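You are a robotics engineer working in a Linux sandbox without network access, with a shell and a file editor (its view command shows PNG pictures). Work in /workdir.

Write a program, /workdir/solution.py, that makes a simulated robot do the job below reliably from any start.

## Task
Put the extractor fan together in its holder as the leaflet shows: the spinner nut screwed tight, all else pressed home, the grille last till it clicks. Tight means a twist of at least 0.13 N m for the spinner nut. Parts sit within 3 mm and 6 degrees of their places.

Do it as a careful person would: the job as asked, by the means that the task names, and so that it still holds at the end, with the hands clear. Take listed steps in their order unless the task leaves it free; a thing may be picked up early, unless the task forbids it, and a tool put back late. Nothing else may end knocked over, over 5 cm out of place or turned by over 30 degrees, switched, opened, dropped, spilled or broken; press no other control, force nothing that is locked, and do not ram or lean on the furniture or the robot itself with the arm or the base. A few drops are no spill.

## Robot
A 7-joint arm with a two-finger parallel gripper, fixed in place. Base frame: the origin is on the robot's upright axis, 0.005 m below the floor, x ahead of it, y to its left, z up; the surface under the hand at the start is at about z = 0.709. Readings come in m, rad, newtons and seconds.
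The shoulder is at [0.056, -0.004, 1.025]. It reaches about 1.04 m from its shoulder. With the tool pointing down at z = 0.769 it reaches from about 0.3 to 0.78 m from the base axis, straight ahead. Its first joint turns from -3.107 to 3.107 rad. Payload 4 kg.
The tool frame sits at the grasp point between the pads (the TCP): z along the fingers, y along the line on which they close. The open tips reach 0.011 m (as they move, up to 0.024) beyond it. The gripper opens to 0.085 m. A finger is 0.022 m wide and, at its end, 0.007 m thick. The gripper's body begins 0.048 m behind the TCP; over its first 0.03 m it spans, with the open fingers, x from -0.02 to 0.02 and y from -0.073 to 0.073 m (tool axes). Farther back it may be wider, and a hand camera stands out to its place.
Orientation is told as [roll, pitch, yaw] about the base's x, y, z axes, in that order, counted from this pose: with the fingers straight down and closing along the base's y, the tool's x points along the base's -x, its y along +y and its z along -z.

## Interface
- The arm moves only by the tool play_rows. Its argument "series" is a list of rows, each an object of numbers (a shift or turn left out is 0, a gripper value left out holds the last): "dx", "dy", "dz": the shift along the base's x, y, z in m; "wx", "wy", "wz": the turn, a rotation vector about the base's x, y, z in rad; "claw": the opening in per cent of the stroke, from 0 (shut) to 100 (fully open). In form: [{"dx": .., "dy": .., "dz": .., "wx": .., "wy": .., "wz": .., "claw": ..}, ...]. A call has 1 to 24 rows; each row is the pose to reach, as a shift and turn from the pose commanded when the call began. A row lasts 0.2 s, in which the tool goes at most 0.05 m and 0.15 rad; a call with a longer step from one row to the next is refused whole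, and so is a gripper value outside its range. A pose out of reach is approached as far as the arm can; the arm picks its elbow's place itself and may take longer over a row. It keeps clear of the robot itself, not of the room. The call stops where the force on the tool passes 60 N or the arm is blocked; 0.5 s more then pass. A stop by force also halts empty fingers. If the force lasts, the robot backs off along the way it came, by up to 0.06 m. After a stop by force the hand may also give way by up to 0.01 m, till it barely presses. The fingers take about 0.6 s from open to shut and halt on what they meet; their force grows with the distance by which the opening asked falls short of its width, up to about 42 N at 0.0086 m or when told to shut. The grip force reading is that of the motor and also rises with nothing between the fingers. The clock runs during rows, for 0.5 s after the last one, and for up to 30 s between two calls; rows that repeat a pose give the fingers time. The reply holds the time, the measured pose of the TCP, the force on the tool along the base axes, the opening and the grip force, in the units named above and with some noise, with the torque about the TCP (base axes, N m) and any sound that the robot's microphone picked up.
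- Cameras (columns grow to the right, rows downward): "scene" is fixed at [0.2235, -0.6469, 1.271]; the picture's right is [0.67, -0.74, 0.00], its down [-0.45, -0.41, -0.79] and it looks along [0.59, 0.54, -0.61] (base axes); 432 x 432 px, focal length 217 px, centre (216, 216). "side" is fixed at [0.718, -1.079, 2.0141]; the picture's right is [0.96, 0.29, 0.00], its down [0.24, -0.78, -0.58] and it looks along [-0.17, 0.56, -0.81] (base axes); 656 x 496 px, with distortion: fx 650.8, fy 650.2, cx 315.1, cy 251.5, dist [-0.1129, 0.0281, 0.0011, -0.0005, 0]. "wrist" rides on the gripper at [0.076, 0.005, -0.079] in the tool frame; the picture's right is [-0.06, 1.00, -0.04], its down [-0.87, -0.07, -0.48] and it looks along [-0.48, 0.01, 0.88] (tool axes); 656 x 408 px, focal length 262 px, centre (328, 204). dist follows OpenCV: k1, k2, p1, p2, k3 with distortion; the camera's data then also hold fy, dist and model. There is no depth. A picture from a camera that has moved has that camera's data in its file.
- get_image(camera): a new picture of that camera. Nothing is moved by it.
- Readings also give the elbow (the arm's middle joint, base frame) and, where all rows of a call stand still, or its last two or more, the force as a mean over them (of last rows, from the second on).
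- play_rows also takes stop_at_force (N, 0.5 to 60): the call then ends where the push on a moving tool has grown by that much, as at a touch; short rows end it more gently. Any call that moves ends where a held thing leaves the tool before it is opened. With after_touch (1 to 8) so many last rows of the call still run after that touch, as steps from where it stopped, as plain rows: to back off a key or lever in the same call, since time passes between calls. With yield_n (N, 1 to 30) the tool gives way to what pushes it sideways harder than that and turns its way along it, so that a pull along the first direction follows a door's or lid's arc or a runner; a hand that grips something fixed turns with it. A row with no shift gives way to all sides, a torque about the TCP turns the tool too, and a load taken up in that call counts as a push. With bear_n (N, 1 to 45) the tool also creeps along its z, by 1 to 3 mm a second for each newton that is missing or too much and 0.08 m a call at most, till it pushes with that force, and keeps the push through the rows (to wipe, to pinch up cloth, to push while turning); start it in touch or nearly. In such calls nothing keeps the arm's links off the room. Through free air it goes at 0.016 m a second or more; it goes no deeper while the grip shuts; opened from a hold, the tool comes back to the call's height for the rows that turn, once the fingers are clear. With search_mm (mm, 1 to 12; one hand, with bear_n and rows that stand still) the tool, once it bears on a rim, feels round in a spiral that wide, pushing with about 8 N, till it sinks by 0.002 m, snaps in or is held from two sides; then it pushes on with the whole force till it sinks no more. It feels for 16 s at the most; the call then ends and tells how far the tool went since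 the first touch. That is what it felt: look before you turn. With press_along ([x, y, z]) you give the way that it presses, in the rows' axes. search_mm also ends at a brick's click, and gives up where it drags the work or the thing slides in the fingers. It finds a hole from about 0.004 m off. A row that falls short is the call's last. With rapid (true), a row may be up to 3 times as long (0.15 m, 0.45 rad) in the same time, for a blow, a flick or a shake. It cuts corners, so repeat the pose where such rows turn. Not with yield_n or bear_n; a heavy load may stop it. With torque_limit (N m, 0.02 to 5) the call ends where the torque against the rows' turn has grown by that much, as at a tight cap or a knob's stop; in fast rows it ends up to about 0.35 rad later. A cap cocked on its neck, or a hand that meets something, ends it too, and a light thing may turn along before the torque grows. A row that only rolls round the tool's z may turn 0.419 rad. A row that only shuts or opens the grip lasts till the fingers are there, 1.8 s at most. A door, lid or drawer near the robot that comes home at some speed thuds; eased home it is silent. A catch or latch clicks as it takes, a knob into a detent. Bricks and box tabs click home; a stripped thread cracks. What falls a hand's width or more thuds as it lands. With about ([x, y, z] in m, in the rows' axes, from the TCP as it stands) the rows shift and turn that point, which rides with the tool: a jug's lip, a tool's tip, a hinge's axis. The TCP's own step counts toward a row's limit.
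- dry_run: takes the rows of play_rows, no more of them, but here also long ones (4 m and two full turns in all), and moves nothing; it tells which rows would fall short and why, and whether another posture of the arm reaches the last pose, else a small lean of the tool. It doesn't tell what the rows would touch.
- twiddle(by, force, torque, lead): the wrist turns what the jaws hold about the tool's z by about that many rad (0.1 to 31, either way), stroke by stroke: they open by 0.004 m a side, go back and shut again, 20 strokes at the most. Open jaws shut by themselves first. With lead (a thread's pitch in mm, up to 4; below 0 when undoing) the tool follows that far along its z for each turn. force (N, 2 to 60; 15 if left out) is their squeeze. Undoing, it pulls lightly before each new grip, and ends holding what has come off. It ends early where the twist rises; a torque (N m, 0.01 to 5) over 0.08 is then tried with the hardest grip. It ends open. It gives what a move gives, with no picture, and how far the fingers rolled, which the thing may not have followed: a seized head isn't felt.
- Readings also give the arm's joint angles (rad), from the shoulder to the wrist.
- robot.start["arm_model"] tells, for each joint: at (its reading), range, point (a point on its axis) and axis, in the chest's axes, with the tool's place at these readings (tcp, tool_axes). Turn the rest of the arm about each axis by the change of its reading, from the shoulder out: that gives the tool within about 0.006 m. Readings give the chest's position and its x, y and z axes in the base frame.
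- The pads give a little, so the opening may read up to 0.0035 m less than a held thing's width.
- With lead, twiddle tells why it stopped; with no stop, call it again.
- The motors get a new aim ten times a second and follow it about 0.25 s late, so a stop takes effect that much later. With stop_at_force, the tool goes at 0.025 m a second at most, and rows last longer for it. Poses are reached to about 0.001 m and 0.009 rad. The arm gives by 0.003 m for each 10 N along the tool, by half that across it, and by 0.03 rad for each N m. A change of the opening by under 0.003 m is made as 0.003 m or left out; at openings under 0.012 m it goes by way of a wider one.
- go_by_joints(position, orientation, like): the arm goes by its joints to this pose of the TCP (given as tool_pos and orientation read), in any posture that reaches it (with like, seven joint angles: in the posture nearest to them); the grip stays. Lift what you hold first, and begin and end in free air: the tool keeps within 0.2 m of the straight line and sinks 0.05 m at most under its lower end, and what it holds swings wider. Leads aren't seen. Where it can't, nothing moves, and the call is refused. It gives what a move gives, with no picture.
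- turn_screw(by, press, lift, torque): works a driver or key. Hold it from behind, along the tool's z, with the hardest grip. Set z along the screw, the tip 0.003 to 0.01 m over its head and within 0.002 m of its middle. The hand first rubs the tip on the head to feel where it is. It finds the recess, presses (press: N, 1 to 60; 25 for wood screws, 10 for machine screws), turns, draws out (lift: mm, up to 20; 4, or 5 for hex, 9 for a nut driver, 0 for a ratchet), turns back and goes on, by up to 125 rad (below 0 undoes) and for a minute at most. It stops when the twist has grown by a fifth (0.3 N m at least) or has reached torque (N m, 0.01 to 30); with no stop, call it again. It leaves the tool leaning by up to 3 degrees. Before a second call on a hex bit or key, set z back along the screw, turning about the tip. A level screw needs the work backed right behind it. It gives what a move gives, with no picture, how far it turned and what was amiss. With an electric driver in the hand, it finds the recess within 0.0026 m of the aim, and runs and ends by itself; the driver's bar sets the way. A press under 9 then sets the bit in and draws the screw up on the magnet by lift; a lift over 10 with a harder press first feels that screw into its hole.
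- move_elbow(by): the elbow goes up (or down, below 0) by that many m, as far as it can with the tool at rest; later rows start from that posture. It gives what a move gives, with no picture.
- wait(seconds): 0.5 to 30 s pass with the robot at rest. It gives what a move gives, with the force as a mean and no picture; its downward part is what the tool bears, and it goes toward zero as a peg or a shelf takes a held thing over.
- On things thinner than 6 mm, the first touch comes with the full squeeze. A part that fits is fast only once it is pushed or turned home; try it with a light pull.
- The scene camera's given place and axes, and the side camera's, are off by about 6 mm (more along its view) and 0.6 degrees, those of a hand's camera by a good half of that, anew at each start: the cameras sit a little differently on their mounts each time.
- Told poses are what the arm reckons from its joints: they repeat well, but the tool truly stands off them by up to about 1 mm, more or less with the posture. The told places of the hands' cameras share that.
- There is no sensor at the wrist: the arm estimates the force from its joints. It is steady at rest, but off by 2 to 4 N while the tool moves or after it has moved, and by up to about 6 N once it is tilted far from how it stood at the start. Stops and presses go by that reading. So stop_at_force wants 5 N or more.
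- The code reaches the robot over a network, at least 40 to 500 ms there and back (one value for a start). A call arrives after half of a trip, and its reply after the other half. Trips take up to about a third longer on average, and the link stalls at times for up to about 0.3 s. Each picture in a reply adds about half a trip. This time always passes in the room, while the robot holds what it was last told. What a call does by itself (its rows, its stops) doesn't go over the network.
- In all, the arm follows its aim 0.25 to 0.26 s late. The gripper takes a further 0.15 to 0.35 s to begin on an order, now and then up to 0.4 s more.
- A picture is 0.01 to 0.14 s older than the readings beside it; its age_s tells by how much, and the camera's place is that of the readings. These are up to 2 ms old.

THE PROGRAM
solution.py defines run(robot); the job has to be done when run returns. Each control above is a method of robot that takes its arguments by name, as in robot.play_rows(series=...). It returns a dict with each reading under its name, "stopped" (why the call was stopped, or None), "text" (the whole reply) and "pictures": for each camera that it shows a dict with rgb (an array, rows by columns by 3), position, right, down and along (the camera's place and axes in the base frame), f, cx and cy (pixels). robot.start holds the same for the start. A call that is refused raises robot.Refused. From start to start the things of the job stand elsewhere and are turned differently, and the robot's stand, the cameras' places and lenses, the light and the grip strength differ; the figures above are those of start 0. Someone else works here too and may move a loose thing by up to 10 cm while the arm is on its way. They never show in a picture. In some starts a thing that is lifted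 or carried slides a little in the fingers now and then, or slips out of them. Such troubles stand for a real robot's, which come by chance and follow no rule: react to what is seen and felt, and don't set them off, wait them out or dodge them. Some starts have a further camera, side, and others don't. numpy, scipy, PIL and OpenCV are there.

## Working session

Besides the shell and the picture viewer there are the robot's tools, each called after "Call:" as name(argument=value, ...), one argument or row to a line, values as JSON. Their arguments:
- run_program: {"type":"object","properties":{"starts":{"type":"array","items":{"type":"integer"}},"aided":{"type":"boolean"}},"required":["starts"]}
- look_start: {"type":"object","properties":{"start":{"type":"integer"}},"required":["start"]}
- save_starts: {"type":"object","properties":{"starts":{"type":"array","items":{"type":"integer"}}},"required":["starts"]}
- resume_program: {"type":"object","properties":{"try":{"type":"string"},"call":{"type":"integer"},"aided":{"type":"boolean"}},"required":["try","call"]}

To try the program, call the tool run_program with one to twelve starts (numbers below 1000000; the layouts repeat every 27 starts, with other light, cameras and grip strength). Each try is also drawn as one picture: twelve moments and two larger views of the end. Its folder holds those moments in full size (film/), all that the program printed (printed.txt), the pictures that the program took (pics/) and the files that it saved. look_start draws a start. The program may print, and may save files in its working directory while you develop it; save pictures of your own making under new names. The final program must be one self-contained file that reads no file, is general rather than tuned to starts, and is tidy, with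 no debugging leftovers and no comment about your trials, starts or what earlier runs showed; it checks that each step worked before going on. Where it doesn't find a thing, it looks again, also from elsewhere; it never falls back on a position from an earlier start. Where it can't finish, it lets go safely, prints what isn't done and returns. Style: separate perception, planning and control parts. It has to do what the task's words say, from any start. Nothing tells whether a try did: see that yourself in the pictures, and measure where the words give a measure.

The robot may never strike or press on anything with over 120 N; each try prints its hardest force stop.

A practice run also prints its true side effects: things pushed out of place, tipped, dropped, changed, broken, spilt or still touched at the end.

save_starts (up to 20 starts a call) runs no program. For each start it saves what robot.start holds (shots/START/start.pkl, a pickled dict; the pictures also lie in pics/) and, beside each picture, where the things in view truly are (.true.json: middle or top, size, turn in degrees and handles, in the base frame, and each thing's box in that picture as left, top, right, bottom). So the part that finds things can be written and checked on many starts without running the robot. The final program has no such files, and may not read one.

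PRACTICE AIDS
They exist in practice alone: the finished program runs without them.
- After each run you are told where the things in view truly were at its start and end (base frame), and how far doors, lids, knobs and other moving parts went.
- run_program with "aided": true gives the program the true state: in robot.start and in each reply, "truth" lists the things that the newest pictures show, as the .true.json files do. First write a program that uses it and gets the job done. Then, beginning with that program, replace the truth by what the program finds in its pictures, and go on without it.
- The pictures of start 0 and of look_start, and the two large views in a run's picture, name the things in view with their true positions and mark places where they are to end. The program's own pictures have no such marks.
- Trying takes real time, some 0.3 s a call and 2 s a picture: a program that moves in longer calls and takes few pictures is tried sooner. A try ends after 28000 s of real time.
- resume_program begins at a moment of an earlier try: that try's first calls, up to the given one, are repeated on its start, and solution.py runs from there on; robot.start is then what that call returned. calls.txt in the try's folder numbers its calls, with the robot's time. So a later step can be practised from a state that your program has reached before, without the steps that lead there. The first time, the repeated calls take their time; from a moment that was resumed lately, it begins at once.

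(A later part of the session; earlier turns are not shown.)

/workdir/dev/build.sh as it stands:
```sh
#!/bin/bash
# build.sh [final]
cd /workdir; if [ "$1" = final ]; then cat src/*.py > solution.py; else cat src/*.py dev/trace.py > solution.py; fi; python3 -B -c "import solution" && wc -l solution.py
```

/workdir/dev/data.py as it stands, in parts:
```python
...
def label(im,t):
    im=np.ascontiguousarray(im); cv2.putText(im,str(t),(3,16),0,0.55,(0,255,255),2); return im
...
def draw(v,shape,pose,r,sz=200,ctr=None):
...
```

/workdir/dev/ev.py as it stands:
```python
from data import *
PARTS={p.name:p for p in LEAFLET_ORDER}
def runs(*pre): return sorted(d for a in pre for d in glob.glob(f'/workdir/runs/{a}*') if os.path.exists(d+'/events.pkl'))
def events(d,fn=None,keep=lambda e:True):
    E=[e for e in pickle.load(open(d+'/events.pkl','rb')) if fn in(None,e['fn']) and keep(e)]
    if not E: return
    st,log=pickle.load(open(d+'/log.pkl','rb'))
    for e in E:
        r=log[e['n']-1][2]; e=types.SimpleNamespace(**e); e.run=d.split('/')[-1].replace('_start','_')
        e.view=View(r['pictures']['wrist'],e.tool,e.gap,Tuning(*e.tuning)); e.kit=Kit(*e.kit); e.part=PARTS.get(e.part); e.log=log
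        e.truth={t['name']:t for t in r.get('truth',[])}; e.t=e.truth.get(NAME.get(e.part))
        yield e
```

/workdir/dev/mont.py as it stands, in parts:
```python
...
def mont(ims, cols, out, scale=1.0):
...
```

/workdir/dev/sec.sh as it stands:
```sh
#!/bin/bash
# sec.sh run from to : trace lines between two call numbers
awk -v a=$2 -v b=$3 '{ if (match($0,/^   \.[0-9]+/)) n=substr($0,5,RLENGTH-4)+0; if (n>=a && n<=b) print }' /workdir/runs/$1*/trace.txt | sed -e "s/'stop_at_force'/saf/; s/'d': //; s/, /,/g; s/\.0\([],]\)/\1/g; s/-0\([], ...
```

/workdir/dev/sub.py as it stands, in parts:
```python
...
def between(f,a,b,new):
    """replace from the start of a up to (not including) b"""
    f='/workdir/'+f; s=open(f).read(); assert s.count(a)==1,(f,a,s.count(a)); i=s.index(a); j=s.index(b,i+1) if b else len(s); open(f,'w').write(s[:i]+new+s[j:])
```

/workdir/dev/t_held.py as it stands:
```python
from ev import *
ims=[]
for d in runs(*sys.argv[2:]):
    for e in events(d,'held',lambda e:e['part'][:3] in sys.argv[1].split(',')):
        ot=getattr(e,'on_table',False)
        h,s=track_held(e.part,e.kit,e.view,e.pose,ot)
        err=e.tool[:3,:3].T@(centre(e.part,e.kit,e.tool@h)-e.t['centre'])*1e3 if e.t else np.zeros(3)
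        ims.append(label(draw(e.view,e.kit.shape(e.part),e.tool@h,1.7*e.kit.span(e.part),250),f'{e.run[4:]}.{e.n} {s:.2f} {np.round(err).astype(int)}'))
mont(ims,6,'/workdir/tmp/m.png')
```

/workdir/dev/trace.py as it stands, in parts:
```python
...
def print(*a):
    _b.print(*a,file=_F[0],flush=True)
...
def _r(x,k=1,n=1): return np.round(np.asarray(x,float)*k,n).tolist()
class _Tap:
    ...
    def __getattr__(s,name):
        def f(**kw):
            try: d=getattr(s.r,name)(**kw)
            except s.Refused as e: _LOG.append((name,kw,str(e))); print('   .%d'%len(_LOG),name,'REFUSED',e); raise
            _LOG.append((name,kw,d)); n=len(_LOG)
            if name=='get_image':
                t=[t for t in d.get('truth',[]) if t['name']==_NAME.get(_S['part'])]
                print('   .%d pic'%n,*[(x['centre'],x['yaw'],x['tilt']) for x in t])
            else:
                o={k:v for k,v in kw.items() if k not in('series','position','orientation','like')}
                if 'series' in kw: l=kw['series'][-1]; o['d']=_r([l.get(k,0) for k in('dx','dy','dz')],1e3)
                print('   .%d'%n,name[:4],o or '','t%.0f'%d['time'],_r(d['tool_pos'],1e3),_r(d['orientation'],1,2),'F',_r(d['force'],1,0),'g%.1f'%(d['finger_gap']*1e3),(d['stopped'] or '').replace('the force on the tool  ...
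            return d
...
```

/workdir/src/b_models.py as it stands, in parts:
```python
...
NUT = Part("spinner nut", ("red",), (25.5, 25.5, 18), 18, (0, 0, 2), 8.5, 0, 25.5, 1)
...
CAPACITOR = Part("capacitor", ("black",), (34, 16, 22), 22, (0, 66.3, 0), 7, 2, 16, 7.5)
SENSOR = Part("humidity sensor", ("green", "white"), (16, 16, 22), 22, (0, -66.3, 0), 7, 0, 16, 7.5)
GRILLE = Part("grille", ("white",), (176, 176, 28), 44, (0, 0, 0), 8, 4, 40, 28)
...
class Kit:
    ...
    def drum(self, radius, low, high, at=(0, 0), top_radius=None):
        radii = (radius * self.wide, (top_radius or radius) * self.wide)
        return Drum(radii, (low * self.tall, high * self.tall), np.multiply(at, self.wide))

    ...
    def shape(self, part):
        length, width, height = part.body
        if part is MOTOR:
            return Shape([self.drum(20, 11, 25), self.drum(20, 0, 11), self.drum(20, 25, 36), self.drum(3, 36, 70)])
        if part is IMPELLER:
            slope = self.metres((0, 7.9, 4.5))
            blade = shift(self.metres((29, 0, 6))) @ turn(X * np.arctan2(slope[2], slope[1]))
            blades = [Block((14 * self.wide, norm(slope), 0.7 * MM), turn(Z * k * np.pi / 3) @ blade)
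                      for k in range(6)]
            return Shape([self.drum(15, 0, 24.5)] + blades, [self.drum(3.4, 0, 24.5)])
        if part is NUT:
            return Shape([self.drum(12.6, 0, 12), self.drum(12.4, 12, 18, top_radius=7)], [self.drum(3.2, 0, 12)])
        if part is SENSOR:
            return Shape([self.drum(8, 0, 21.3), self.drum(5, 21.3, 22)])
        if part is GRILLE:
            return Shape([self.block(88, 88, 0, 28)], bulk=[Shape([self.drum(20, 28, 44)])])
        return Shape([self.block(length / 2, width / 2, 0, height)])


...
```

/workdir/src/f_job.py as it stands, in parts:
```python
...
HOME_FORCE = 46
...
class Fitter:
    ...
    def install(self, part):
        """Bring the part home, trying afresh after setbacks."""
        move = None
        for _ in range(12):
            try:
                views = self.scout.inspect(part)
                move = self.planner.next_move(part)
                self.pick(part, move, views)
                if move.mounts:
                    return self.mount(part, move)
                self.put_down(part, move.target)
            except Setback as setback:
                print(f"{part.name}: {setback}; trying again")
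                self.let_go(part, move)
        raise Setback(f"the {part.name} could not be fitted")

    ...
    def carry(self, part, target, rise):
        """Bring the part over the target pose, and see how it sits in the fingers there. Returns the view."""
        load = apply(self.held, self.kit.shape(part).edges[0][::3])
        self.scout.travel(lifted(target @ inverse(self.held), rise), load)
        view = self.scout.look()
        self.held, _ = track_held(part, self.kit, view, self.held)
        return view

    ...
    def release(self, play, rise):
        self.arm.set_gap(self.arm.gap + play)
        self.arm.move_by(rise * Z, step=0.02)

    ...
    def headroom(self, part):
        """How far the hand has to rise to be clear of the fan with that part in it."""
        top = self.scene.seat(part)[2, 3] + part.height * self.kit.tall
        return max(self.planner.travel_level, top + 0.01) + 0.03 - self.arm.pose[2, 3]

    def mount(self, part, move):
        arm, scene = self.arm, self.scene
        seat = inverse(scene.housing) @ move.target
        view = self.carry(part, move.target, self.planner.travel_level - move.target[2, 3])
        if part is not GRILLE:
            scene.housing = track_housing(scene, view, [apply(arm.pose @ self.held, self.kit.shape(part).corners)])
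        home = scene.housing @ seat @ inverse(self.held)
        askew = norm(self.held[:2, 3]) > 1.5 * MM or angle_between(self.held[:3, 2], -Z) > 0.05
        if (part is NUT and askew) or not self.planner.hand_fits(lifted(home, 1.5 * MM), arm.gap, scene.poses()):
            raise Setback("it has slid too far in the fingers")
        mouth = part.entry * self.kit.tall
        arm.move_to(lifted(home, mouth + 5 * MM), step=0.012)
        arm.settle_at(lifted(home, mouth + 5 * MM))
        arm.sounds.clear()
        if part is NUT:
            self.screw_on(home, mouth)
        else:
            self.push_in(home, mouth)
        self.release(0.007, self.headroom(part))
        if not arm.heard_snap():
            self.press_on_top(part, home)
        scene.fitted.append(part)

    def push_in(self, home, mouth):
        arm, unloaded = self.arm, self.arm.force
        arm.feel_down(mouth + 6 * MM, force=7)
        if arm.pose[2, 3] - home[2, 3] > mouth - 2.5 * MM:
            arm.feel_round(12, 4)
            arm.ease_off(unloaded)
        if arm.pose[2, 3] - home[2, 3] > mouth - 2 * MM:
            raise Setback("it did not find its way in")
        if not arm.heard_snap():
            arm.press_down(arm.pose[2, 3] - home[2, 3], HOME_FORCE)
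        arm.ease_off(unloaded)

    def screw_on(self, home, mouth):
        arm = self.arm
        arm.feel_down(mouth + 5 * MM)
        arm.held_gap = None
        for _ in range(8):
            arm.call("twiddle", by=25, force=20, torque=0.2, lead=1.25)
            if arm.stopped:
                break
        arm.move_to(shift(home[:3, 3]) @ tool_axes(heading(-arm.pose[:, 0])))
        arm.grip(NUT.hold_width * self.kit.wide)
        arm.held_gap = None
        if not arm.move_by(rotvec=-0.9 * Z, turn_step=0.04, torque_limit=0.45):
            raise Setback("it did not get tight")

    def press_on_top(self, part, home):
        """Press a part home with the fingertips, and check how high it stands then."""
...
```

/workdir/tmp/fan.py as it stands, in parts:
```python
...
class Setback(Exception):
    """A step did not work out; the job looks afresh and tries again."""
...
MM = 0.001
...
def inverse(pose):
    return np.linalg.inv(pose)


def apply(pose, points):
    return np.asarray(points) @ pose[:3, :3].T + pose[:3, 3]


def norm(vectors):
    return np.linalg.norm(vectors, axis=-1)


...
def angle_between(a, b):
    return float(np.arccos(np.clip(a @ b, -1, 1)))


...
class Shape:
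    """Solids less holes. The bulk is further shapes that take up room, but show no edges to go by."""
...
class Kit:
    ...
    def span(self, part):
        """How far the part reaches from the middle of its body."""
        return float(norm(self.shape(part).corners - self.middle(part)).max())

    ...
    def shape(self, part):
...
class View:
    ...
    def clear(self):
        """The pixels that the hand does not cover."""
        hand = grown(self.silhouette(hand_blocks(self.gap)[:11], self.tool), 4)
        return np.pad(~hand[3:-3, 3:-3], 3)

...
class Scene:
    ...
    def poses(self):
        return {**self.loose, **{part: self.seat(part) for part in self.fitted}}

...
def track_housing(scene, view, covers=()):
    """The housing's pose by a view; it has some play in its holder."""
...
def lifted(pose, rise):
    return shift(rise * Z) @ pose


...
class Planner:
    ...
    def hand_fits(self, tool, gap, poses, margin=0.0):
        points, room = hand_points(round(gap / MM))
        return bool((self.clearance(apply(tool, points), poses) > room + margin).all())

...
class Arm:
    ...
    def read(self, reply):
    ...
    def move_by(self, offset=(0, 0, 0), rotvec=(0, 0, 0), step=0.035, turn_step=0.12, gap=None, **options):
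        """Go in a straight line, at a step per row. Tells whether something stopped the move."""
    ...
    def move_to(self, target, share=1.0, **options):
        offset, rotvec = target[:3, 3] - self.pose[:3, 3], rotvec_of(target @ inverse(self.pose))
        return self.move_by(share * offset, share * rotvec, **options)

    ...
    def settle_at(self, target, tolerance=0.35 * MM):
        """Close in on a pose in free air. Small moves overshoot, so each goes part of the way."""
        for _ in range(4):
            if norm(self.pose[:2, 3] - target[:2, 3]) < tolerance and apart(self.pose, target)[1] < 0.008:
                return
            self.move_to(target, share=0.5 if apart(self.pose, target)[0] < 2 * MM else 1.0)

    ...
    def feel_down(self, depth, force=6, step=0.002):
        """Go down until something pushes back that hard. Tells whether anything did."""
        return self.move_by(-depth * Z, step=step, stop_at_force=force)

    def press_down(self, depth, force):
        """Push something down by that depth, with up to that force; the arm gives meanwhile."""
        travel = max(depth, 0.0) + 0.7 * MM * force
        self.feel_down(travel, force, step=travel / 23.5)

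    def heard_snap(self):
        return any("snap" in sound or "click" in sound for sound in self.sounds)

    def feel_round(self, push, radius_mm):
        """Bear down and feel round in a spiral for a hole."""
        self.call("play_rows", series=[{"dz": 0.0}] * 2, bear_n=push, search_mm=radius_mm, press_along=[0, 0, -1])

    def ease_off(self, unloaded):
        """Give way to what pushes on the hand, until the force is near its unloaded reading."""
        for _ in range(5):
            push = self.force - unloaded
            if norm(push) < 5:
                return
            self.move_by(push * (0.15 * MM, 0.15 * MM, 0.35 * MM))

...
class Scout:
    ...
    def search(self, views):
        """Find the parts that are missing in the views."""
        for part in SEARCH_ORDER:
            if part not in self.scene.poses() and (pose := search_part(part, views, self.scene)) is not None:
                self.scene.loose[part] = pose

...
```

View /workdir/tmp/m.png

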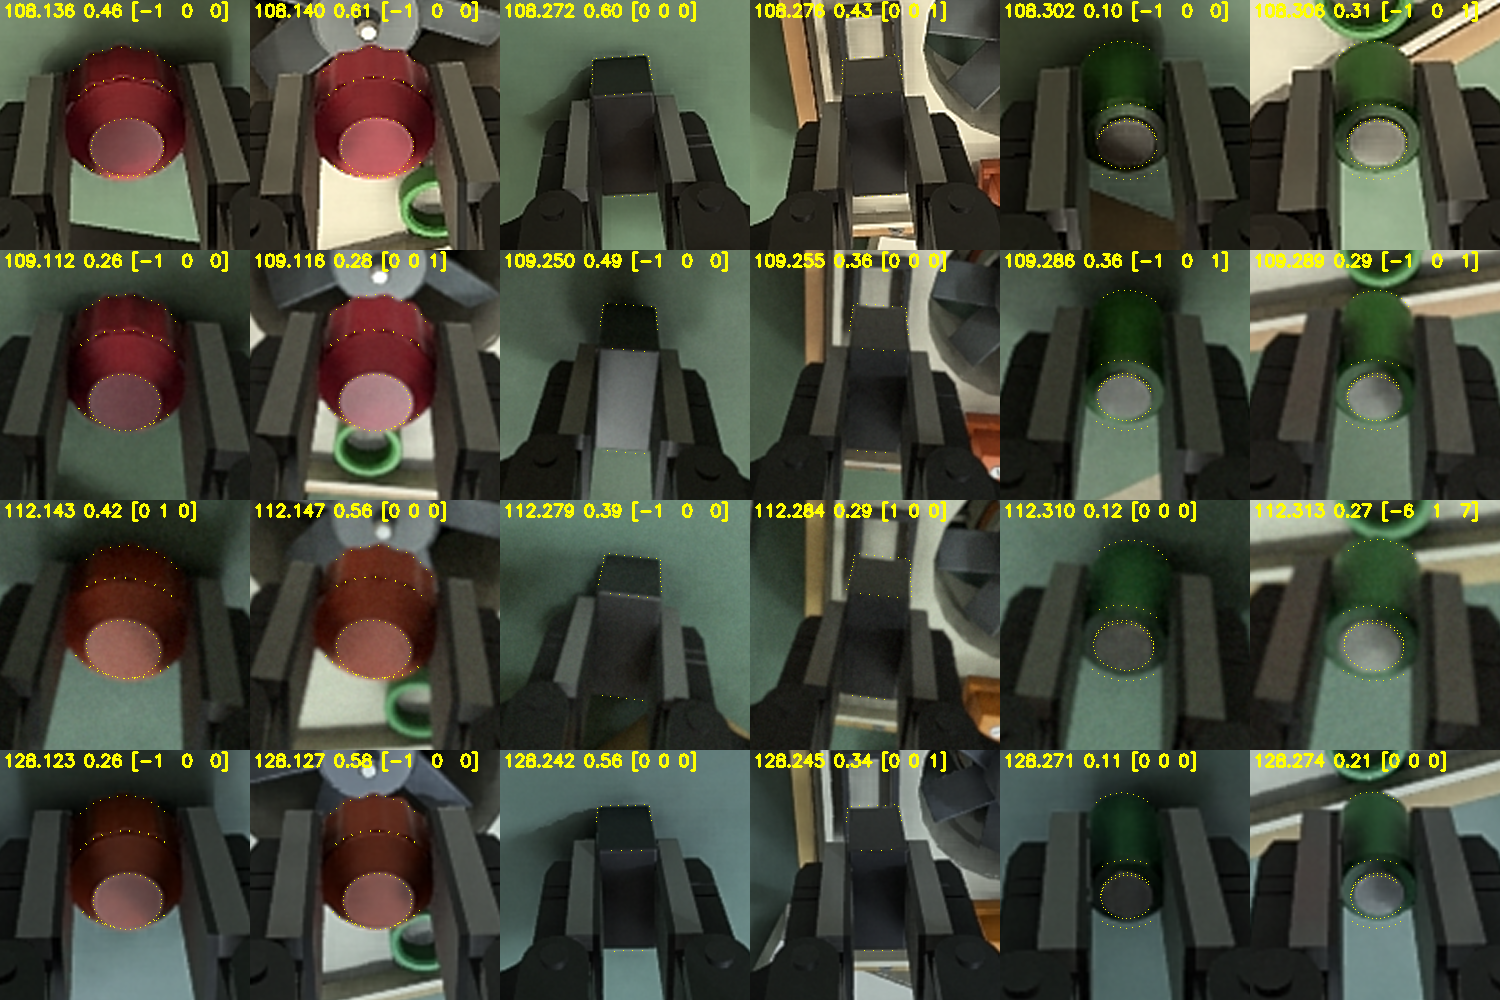

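```bash
cd /workdir && cat > dev/t_ins.py <<'E'
import sys,re,glob,numpy as np,ast
def parse(l):
    m=re.search(r' t\d+ (\[.*?\]) (\[.*?\]) F (\[.*?\]) g([\d.]+)',l)
    return m and [np.array(ast.literal_eval(x)) for x in m.groups()]
rows=[]
for d in sorted(sum([glob.glob(f'/workdir/runs/{a}*') for a in sys.argv[2:]],[])):
    L=open(d+'/trace.txt').read().split('\n')
    for i,l in enumerate(L):
        if l.startswith('=='): part=l.split()[1][:3]
        if l.startswith(' HOME') and part in sys.argv[1]:
            home=np.array(ast.literal_eval(re.search(r'\[.*\]',l)[0])); seq=[]
            for k in L[i+1:]:
                if k.startswith((' ~',' HELD',' HOUSE')) or ' pic' in k: continue
                p=parse(k)
                if not p or (seq and p[3]>seq[0][0][3]+3): break
                seq.append((p,k))
            if not seq: continue
            yaw=seq[0][0][1][2]; R=np.array([[-np.cos(yaw),-np.sin(yaw),0],[-np.sin(yaw),np.cos(yaw),0],[0,0,1]])
            f=lambda p:'%5.1f%5.1f%5.1f'%tuple(R@(p[0]-home))
            s=[p for p,k in seq if 'search' in k]; first=[p for p,k in seq if 'stop_at_force' in k][0]
            rows.append(f"{part} {d.split('/')[-1].replace('_start','_'):9s} first{f(first)} | "+('search'+f(s[0]) if s else ' '*21)+f" | end{f(seq[-1][0])} F{np.round(R@seq[-1][0][2]).astype(int)} dyaw {seq[-1][0][1][2]-yaw:.2f} "+'!'*any('snap' in k for p,k in seq))
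print('\n'.join(sorted(rows)))
E
python3 dev/t_ins.py mot,imp,tim,ter,cap,hum,gri 017
```

```text
cap 017_108   first  0.1 -0.4  0.0 |                       | end -0.0 -1.1  0.1 F[-1  1  2] dyaw 0.00 
cap 017_109   first  0.2  0.2 -0.3 |                       | end  0.3  0.3 -0.3 F[-1  0  5] dyaw 0.00 
cap 017_112   first  0.3  0.4  0.1 |                       | end  0.6 -0.2  0.0 F[-1  1  3] dyaw 0.00 
cap 017_128   first -0.2 -0.3  0.4 |                       | end  0.2 -0.4  0.3 F[0 2 3] dyaw 0.00 
gri 017_108   first -0.3 -0.6  2.2 |                       | end -0.1 -0.2  0.7 F[-2  1  0] dyaw 0.01 !
gri 017_109   first -0.2 -0.2  8.6 | search -0.2  1.5  2.0 | end  1.1  0.7  0.9 F[-3  0  0] dyaw 0.00 !
gri 017_128   first  0.5  0.3  8.5 | search -1.5  0.6  0.9 | end -1.5  0.6  0.9 F[ 2 -2  1] dyaw 0.01 !
hum 017_108   first  0.5 -0.4  6.0 | search -2.4  0.5  3.3 | end -0.8  0.2 -2.5 F[-1 -1 -2] dyaw 0.02 
hum 017_109   first -0.5  0.3  4.8 |                       | end -0.4 -0.0 -0.3 F[ 0 -1  0] dyaw 0.00 
hum 017_112   first  0.3 -0.0  1.2 |                       | end  1.0  0.1 -8.8 F[2 0 4] dyaw 0.00 
hum 017_128   first -0.1 -0.2  0.7 |                       | end -0.7 -0.2 -1.3 F[-2 -2  4] dyaw 0.00 
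imp 017_108   first -0.1 -0.6  1.7 |                       | end  1.3 -0.1 -0.7 F[-1 -1  2] dyaw 0.00 !
imp 017_109   first  0.1  0.2  1.4 |                       | end -0.0 -0.2  1.3 F[-1  1 -1] dyaw 0.00 !
imp 017_112   first -0.2  0.1 31.5 |                       | end -0.1  0.1 -0.3 F[-3  0  3] dyaw 0.00 !
imp 017_128   first  0.0  0.3  1.7 |                       | end -0.7 -0.1  0.3 F[-1  0  3] dyaw 0.00 !
mot 017_108   first  0.1 -0.2  0.8 |                       | end  0.2 -0.1 -1.7 F[-2  1  1] dyaw 0.00 !
mot 017_109   first  0.2  0.2  0.9 |                       | end -0.3 -0.0 -0.3 F[-1  1  3] dyaw 0.01 !
mot 017_112   first  1.2 -0.0  5.8 |                       | end  2.8 -0.4 -2.0 F[-3  1  1] dyaw 0.00 !
mot 017_128   first  0.1 -0.1  1.0 |                       | end  0.6  0.1 -0.5 F[ 0  0 -1] dyaw 0.00 !
ter 017_108   first -0.2 -0.1  5.6 | search -0.5 -0.8  1.2 | end -1.1 -0.2 -1.6 F[-1 -3 -1] dyaw 0.01 !
ter 017_109   first -0.2  0.1  5.9 | search -2.1 -1.3  1.1 | end -1.6 -0.6 -0.2 F[-2  0  2] dyaw 0.00 !
ter 017_112   first  0.1 -0.1  6.5 | search -1.1  0.3  0.4 | end -1.1  0.3  0.4 F[0 0 1] dyaw 0.00 !
ter 017_128   first  0.7 -0.2  1.3 |                       | end  0.1 -0.4  0.0 F[ 1  1 -2] dyaw 0.00 !
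tim 017_108   first  0.2 -0.5  6.5 | search  2.0 -0.2  4.3 | end  1.7 -0.4 -0.3 F[-3 -1  2] dyaw 0.01 !
tim 017_108   first -0.2  0.6  6.9 | search -1.4  1.2  5.7 | end -1.5  1.2  5.8 F[ 3 -1  1] dyaw -0.01 
tim 017_109   first -0.4  0.1  2.9 |                       | end -0.3 -0.2 -0.4 F[-1  0  3] dyaw 0.01 !
tim 017_112   first -0.1 -0.1  6.4 | search  1.2 -0.1  1.3 | end  1.2 -0.1  1.3 F[0 0 1] dyaw 0.00 !
tim 017_128   first  0.1 -0.2  6.1 | search  0.2 -0.9  3.5 | end -0.8 -0.6  0.2 F[-3 -1  2] dyaw 0.02 !
```

```bash
cd /workdir/dev && sed -i 's/1.7\*e.kit.span(e.part),250/(1.7 if e.part in (NUT,SENSOR,CAPACITOR) else 1.25)*e.kit.span(e.part),250/' t_held.py && python3 t_held.py tim,ter 017
```

```text
(no output)
```

View /workdir/tmp/m.png

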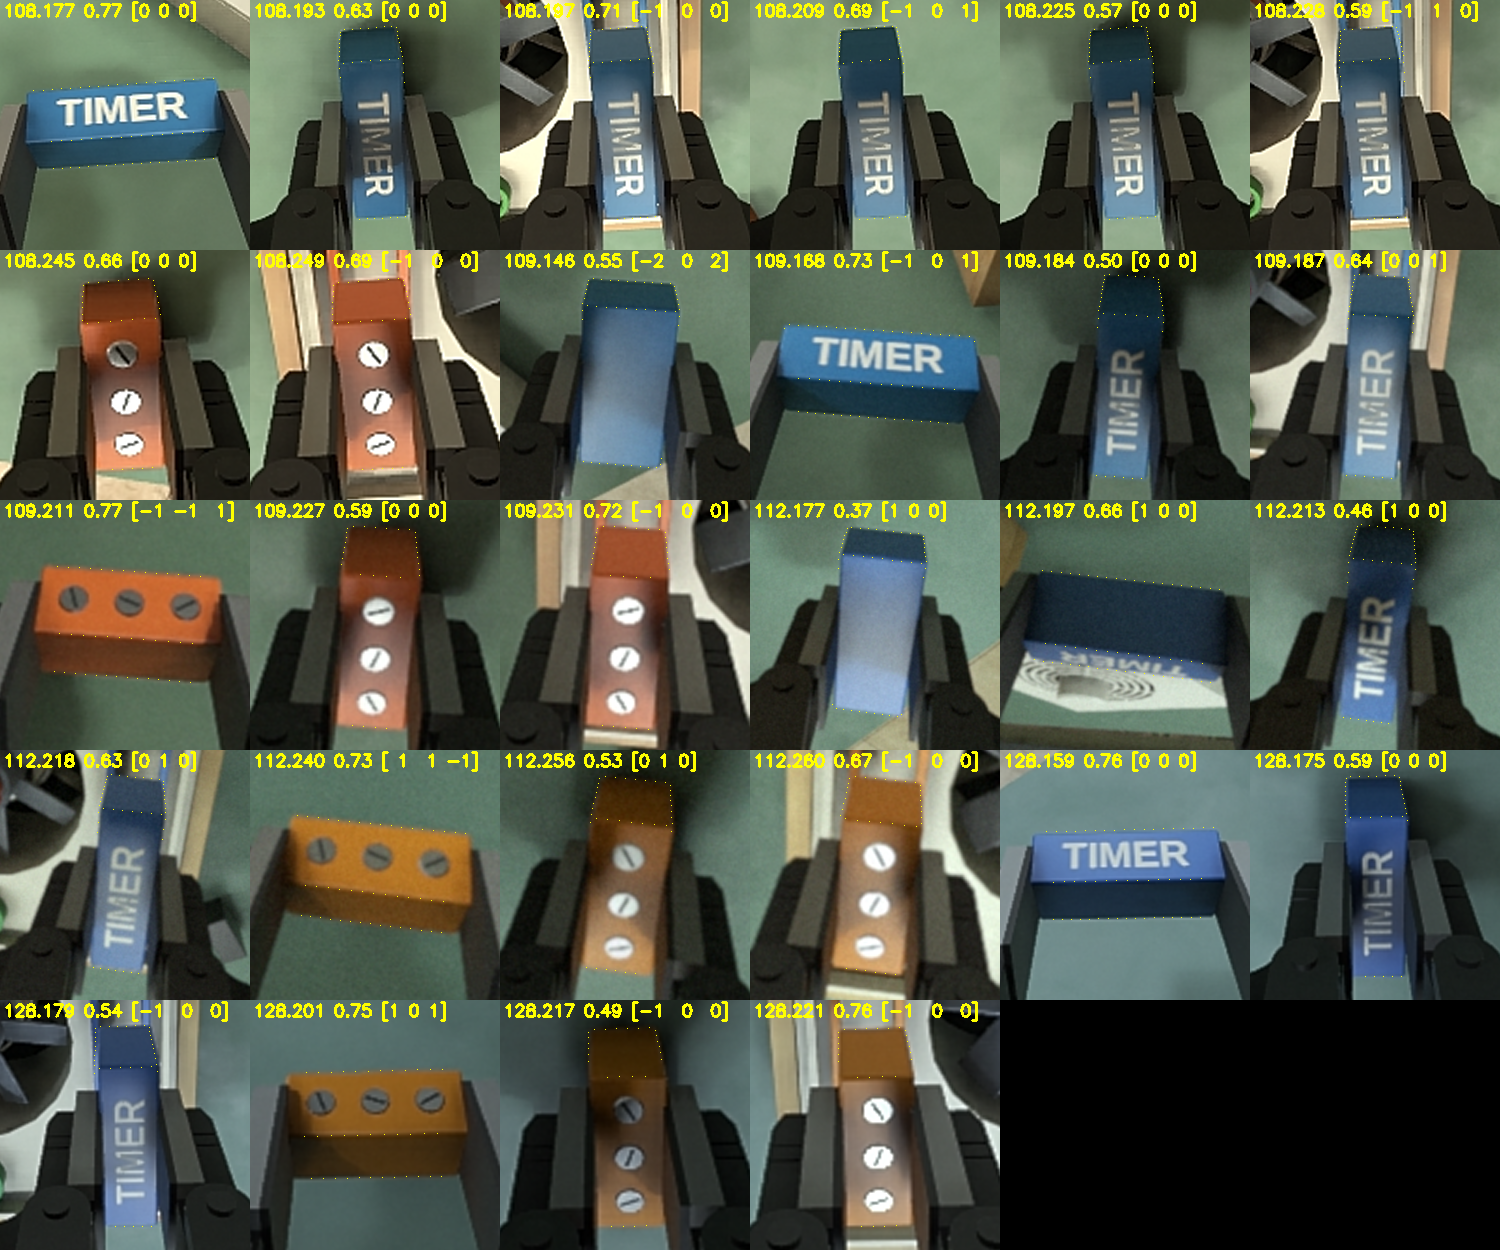

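```bash
cd /workdir/dev && cat > t_dim.py <<'E'
from ev import *
ims=[]
for d in runs('017'):
    for e in events(d,'held',lambda e:e['part'][:3]=='hum'):
        ims.append(label(draw(e.view,e.kit.shape(e.part),e.tool@e.pose,1.3*e.kit.span(e.part),370),f'{e.run} {e.kit.wide*1e3:.2f} {e.kit.tall*1e3:.2f} g{e.gap*1e3:.1f}'))
mont(ims,4,'/workdir/tmp/m.png')
E
python3 t_dim.py; ./sec.sh 017_start128 80 92 | grep -v go_b;  ./sec.sh 017_start112 124 135 | grep -v go_b; grep -h -A3 "^ PLAN" /workdir/runs/017*/trace.txt | grep -c PLAN
```

```text
.80 play {[0,0,69.5]} t172 [517.4,-142.5,877] [0,0.01,2.79] F [0,-2,1] g11.9 
== impeller call 80 cpu 18
.81 play {[0,0,0]} t173 [517.5,-142.7,875.9] [0,0.01,2.79] F [1,0,1] g85.1 
.83 pic ([0.387,0.061,0.752],3,0)
.85 pic ([0.387,0.061,0.752],3,0)
PLAN [387.1,61,752.3] flips 0 mount pitch 0.0 w [26.3,44.3]
.86 play {[0,0,0]} t186 [389.8,64.1,859.7] [0,-0.1,-0.78] F [0,-2,0] g44.9 
.88 pic ([0.399,0.127,0.752],8,0)
MOVED impeller s0.00
impeller: it is no longer where it was; trying again
.89 play {[0,0,0]} t193 [387.4,61.1,832.2] [0,0,-2.84] F [-1,-1,-1] g52.1 
.90 play {[0,0,44.4]} t194 [387,61.3,877.1] [0,0,-2.84] F [2,-1,0] g52.1 
.91 play {[0,0,0]} t195 [386.8,61.4,876.8] [0,0,-2.84] F [2,-1,1] g85.1 
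.125 pic ([0.553,-0.426,0.676],-119,0)
.127 pic ([0.553,-0.426,0.676],-119,0)
PLAN [552.6,-426.9,676.3] flips 0 mount pitch 0.0 w [27.8,45.8]
.128 play {[0,0,0]} t290 [552,-427.1,787.8] [0,-0.1,0.78] F [0,1,-1] g46.4 
.130 pic ([0.597,-0.452,0.676],-118,0)
MOVED spinner nut s0.01
spinner nut: it is no longer where it was; trying again
.131 play {[0,0,0]} t297 [552.8,-427.1,749.1] [0,0,2.35] F [1,1,-1] g53.3 
.132 play {[0,0,56.8]} t299 [552.2,-427.3,805.8] [0,0,2.35] F [-1,1,0] g53.3 
.133 play {[0,0,0]} t300 [552.5,-427.3,806.1] [0,0,2.35] F [-1,1,0] g85.3 
.135 pic ([0.597,-0.452,0.676],-118,0)
48
```

View /workdir/tmp/m.png

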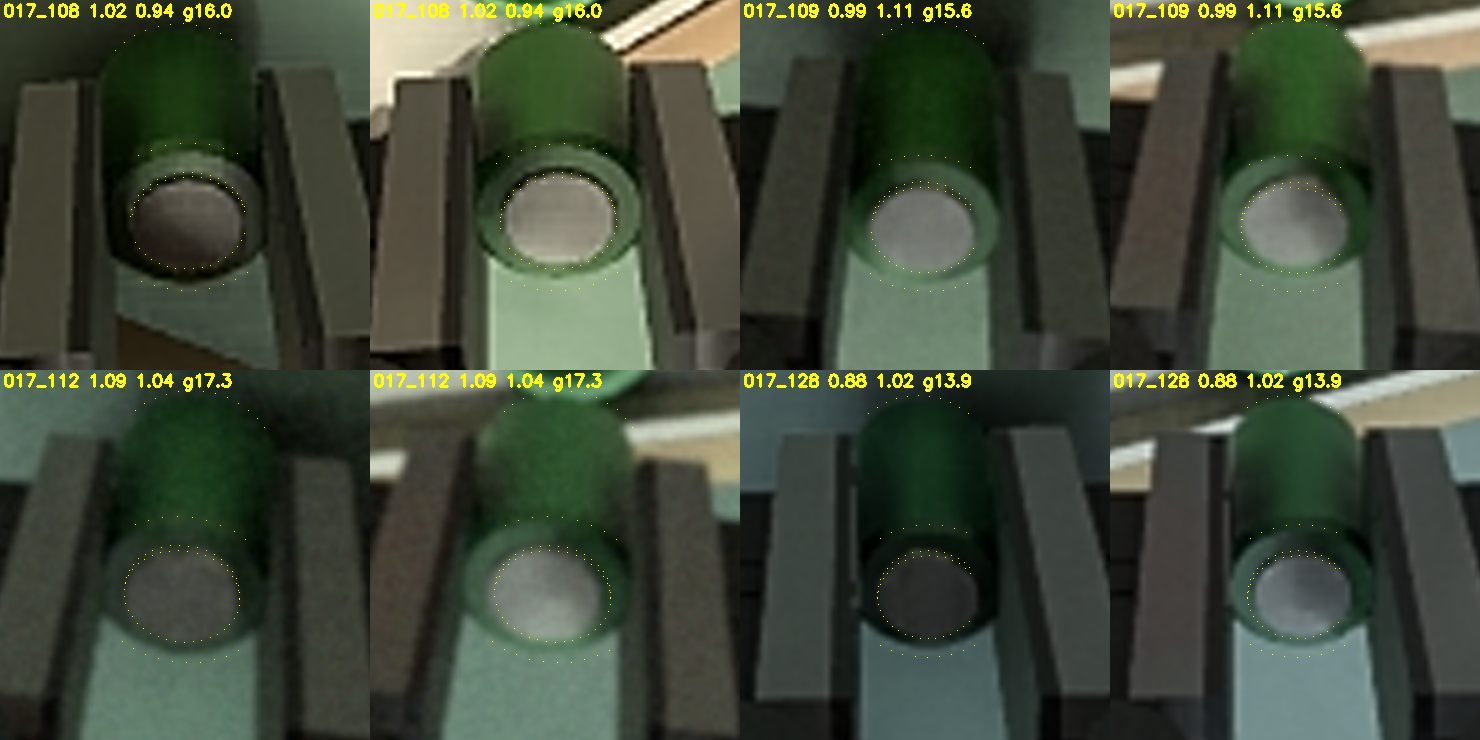

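```bash
cd /workdir && python3 - <<'E'
import sys; sys.path.insert(0,'dev'); from sub import *
sub('src/b_models.py','Shape([self.drum(8, 0, 21.3), self.drum(5, 21.3, 22)])','Shape([self.drum(7.9, 0, 20), self.drum(7.9, 20, 21.2, top_radius=6.8), self.drum(4.7, 21.2, 22)])')
sub('src/b_models.py','("green", "white")','("green", "green", "white")')
between('src/f_job.py','    def mount(self','    def screw_on(','''    def mount(self, part, move):
        arm, scene = self.arm, self.scene
        seat = inverse(scene.housing) @ move.target
        mouth = part.entry * self.kit.tall
        for _ in range(3):
            home = self.line_up(part, seat, mouth + 4 * MM)
            arm.sounds.clear()
            if self.screw_on(home, mouth) if part is NUT else self.push_in(home, mouth):
                break
            arm.move_by(0.015 * Z, step=0.005)
        else:
            raise Setback("it did not find its way in")
        self.release(0.007, self.headroom(part))
        if not arm.heard_snap():
            self.press_on_top(part, home)
        scene.fitted.append(part)

    def line_up(self, part, seat, rise):
        """Hold the part that high over its seat. Returns the tool's pose for when it is home."""
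        arm, scene = self.arm, self.scene
        target = scene.housing @ seat
        view = self.carry(part, target, self.planner.travel_level - target[2, 3])
        if part is not GRILLE:
            scene.housing = track_housing(scene, view, [apply(arm.pose @ self.held, self.kit.shape(part).corners)])
        home = scene.housing @ seat @ inverse(self.held)
        askew = norm(self.held[:2, 3]) > 1.5 * MM or angle_between(self.held[:3, 2], -Z) > 0.05
        if (part is NUT and askew) or not self.planner.hand_fits(lifted(home, 1.5 * MM), arm.gap, scene.poses()):
            raise Setback("it has slid too far in the fingers")
        arm.move_to(lifted(home, rise), step=0.012)
        arm.settle_at(lifted(home, rise))
        return home

    def push_in(self, home, mouth):
        """Feel the part into its seat and press it home. Tells whether it found its way in."""
        arm, unloaded = self.arm, self.arm.force
        arm.feel_down(mouth + 5 * MM, force=7)
        if arm.pose[2, 3] - home[2, 3] > mouth - 2.5 * MM:
            arm.feel_round(12, 4)
            arm.ease_off(unloaded)
        if arm.pose[2, 3] - home[2, 3] > mouth - 2 * MM:
            return False
        if not arm.heard_snap():
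            arm.press_down(arm.pose[2, 3] - home[2, 3], HOME_FORCE)
        arm.ease_off(unloaded)
        return True

''')
sub('src/f_job.py','''            raise Setback("it did not get tight")
''','''            raise Setback("it did not get tight")
        return True
''')
sub('dev/trace.py',"""print('   .%d pic'%n,*[(x['centre'],x['yaw'],x['tilt']) for x in t])""","""a=_S['scout'].arm; print('   .%d pic'%n,*[(x['centre'],x['yaw'],x['tilt'])+(('inhand',_r(apply(inverse(a.pose),x['centre']),1e3,0)) if a.held_gap else ()) for x in t])""")
sub('src/f_job.py','for _ in range(12):','for _ in range(8):')
E
dev/build.sh; cd dev; python3 t_held.py hum 017
```

```text
1707 solution.py
```

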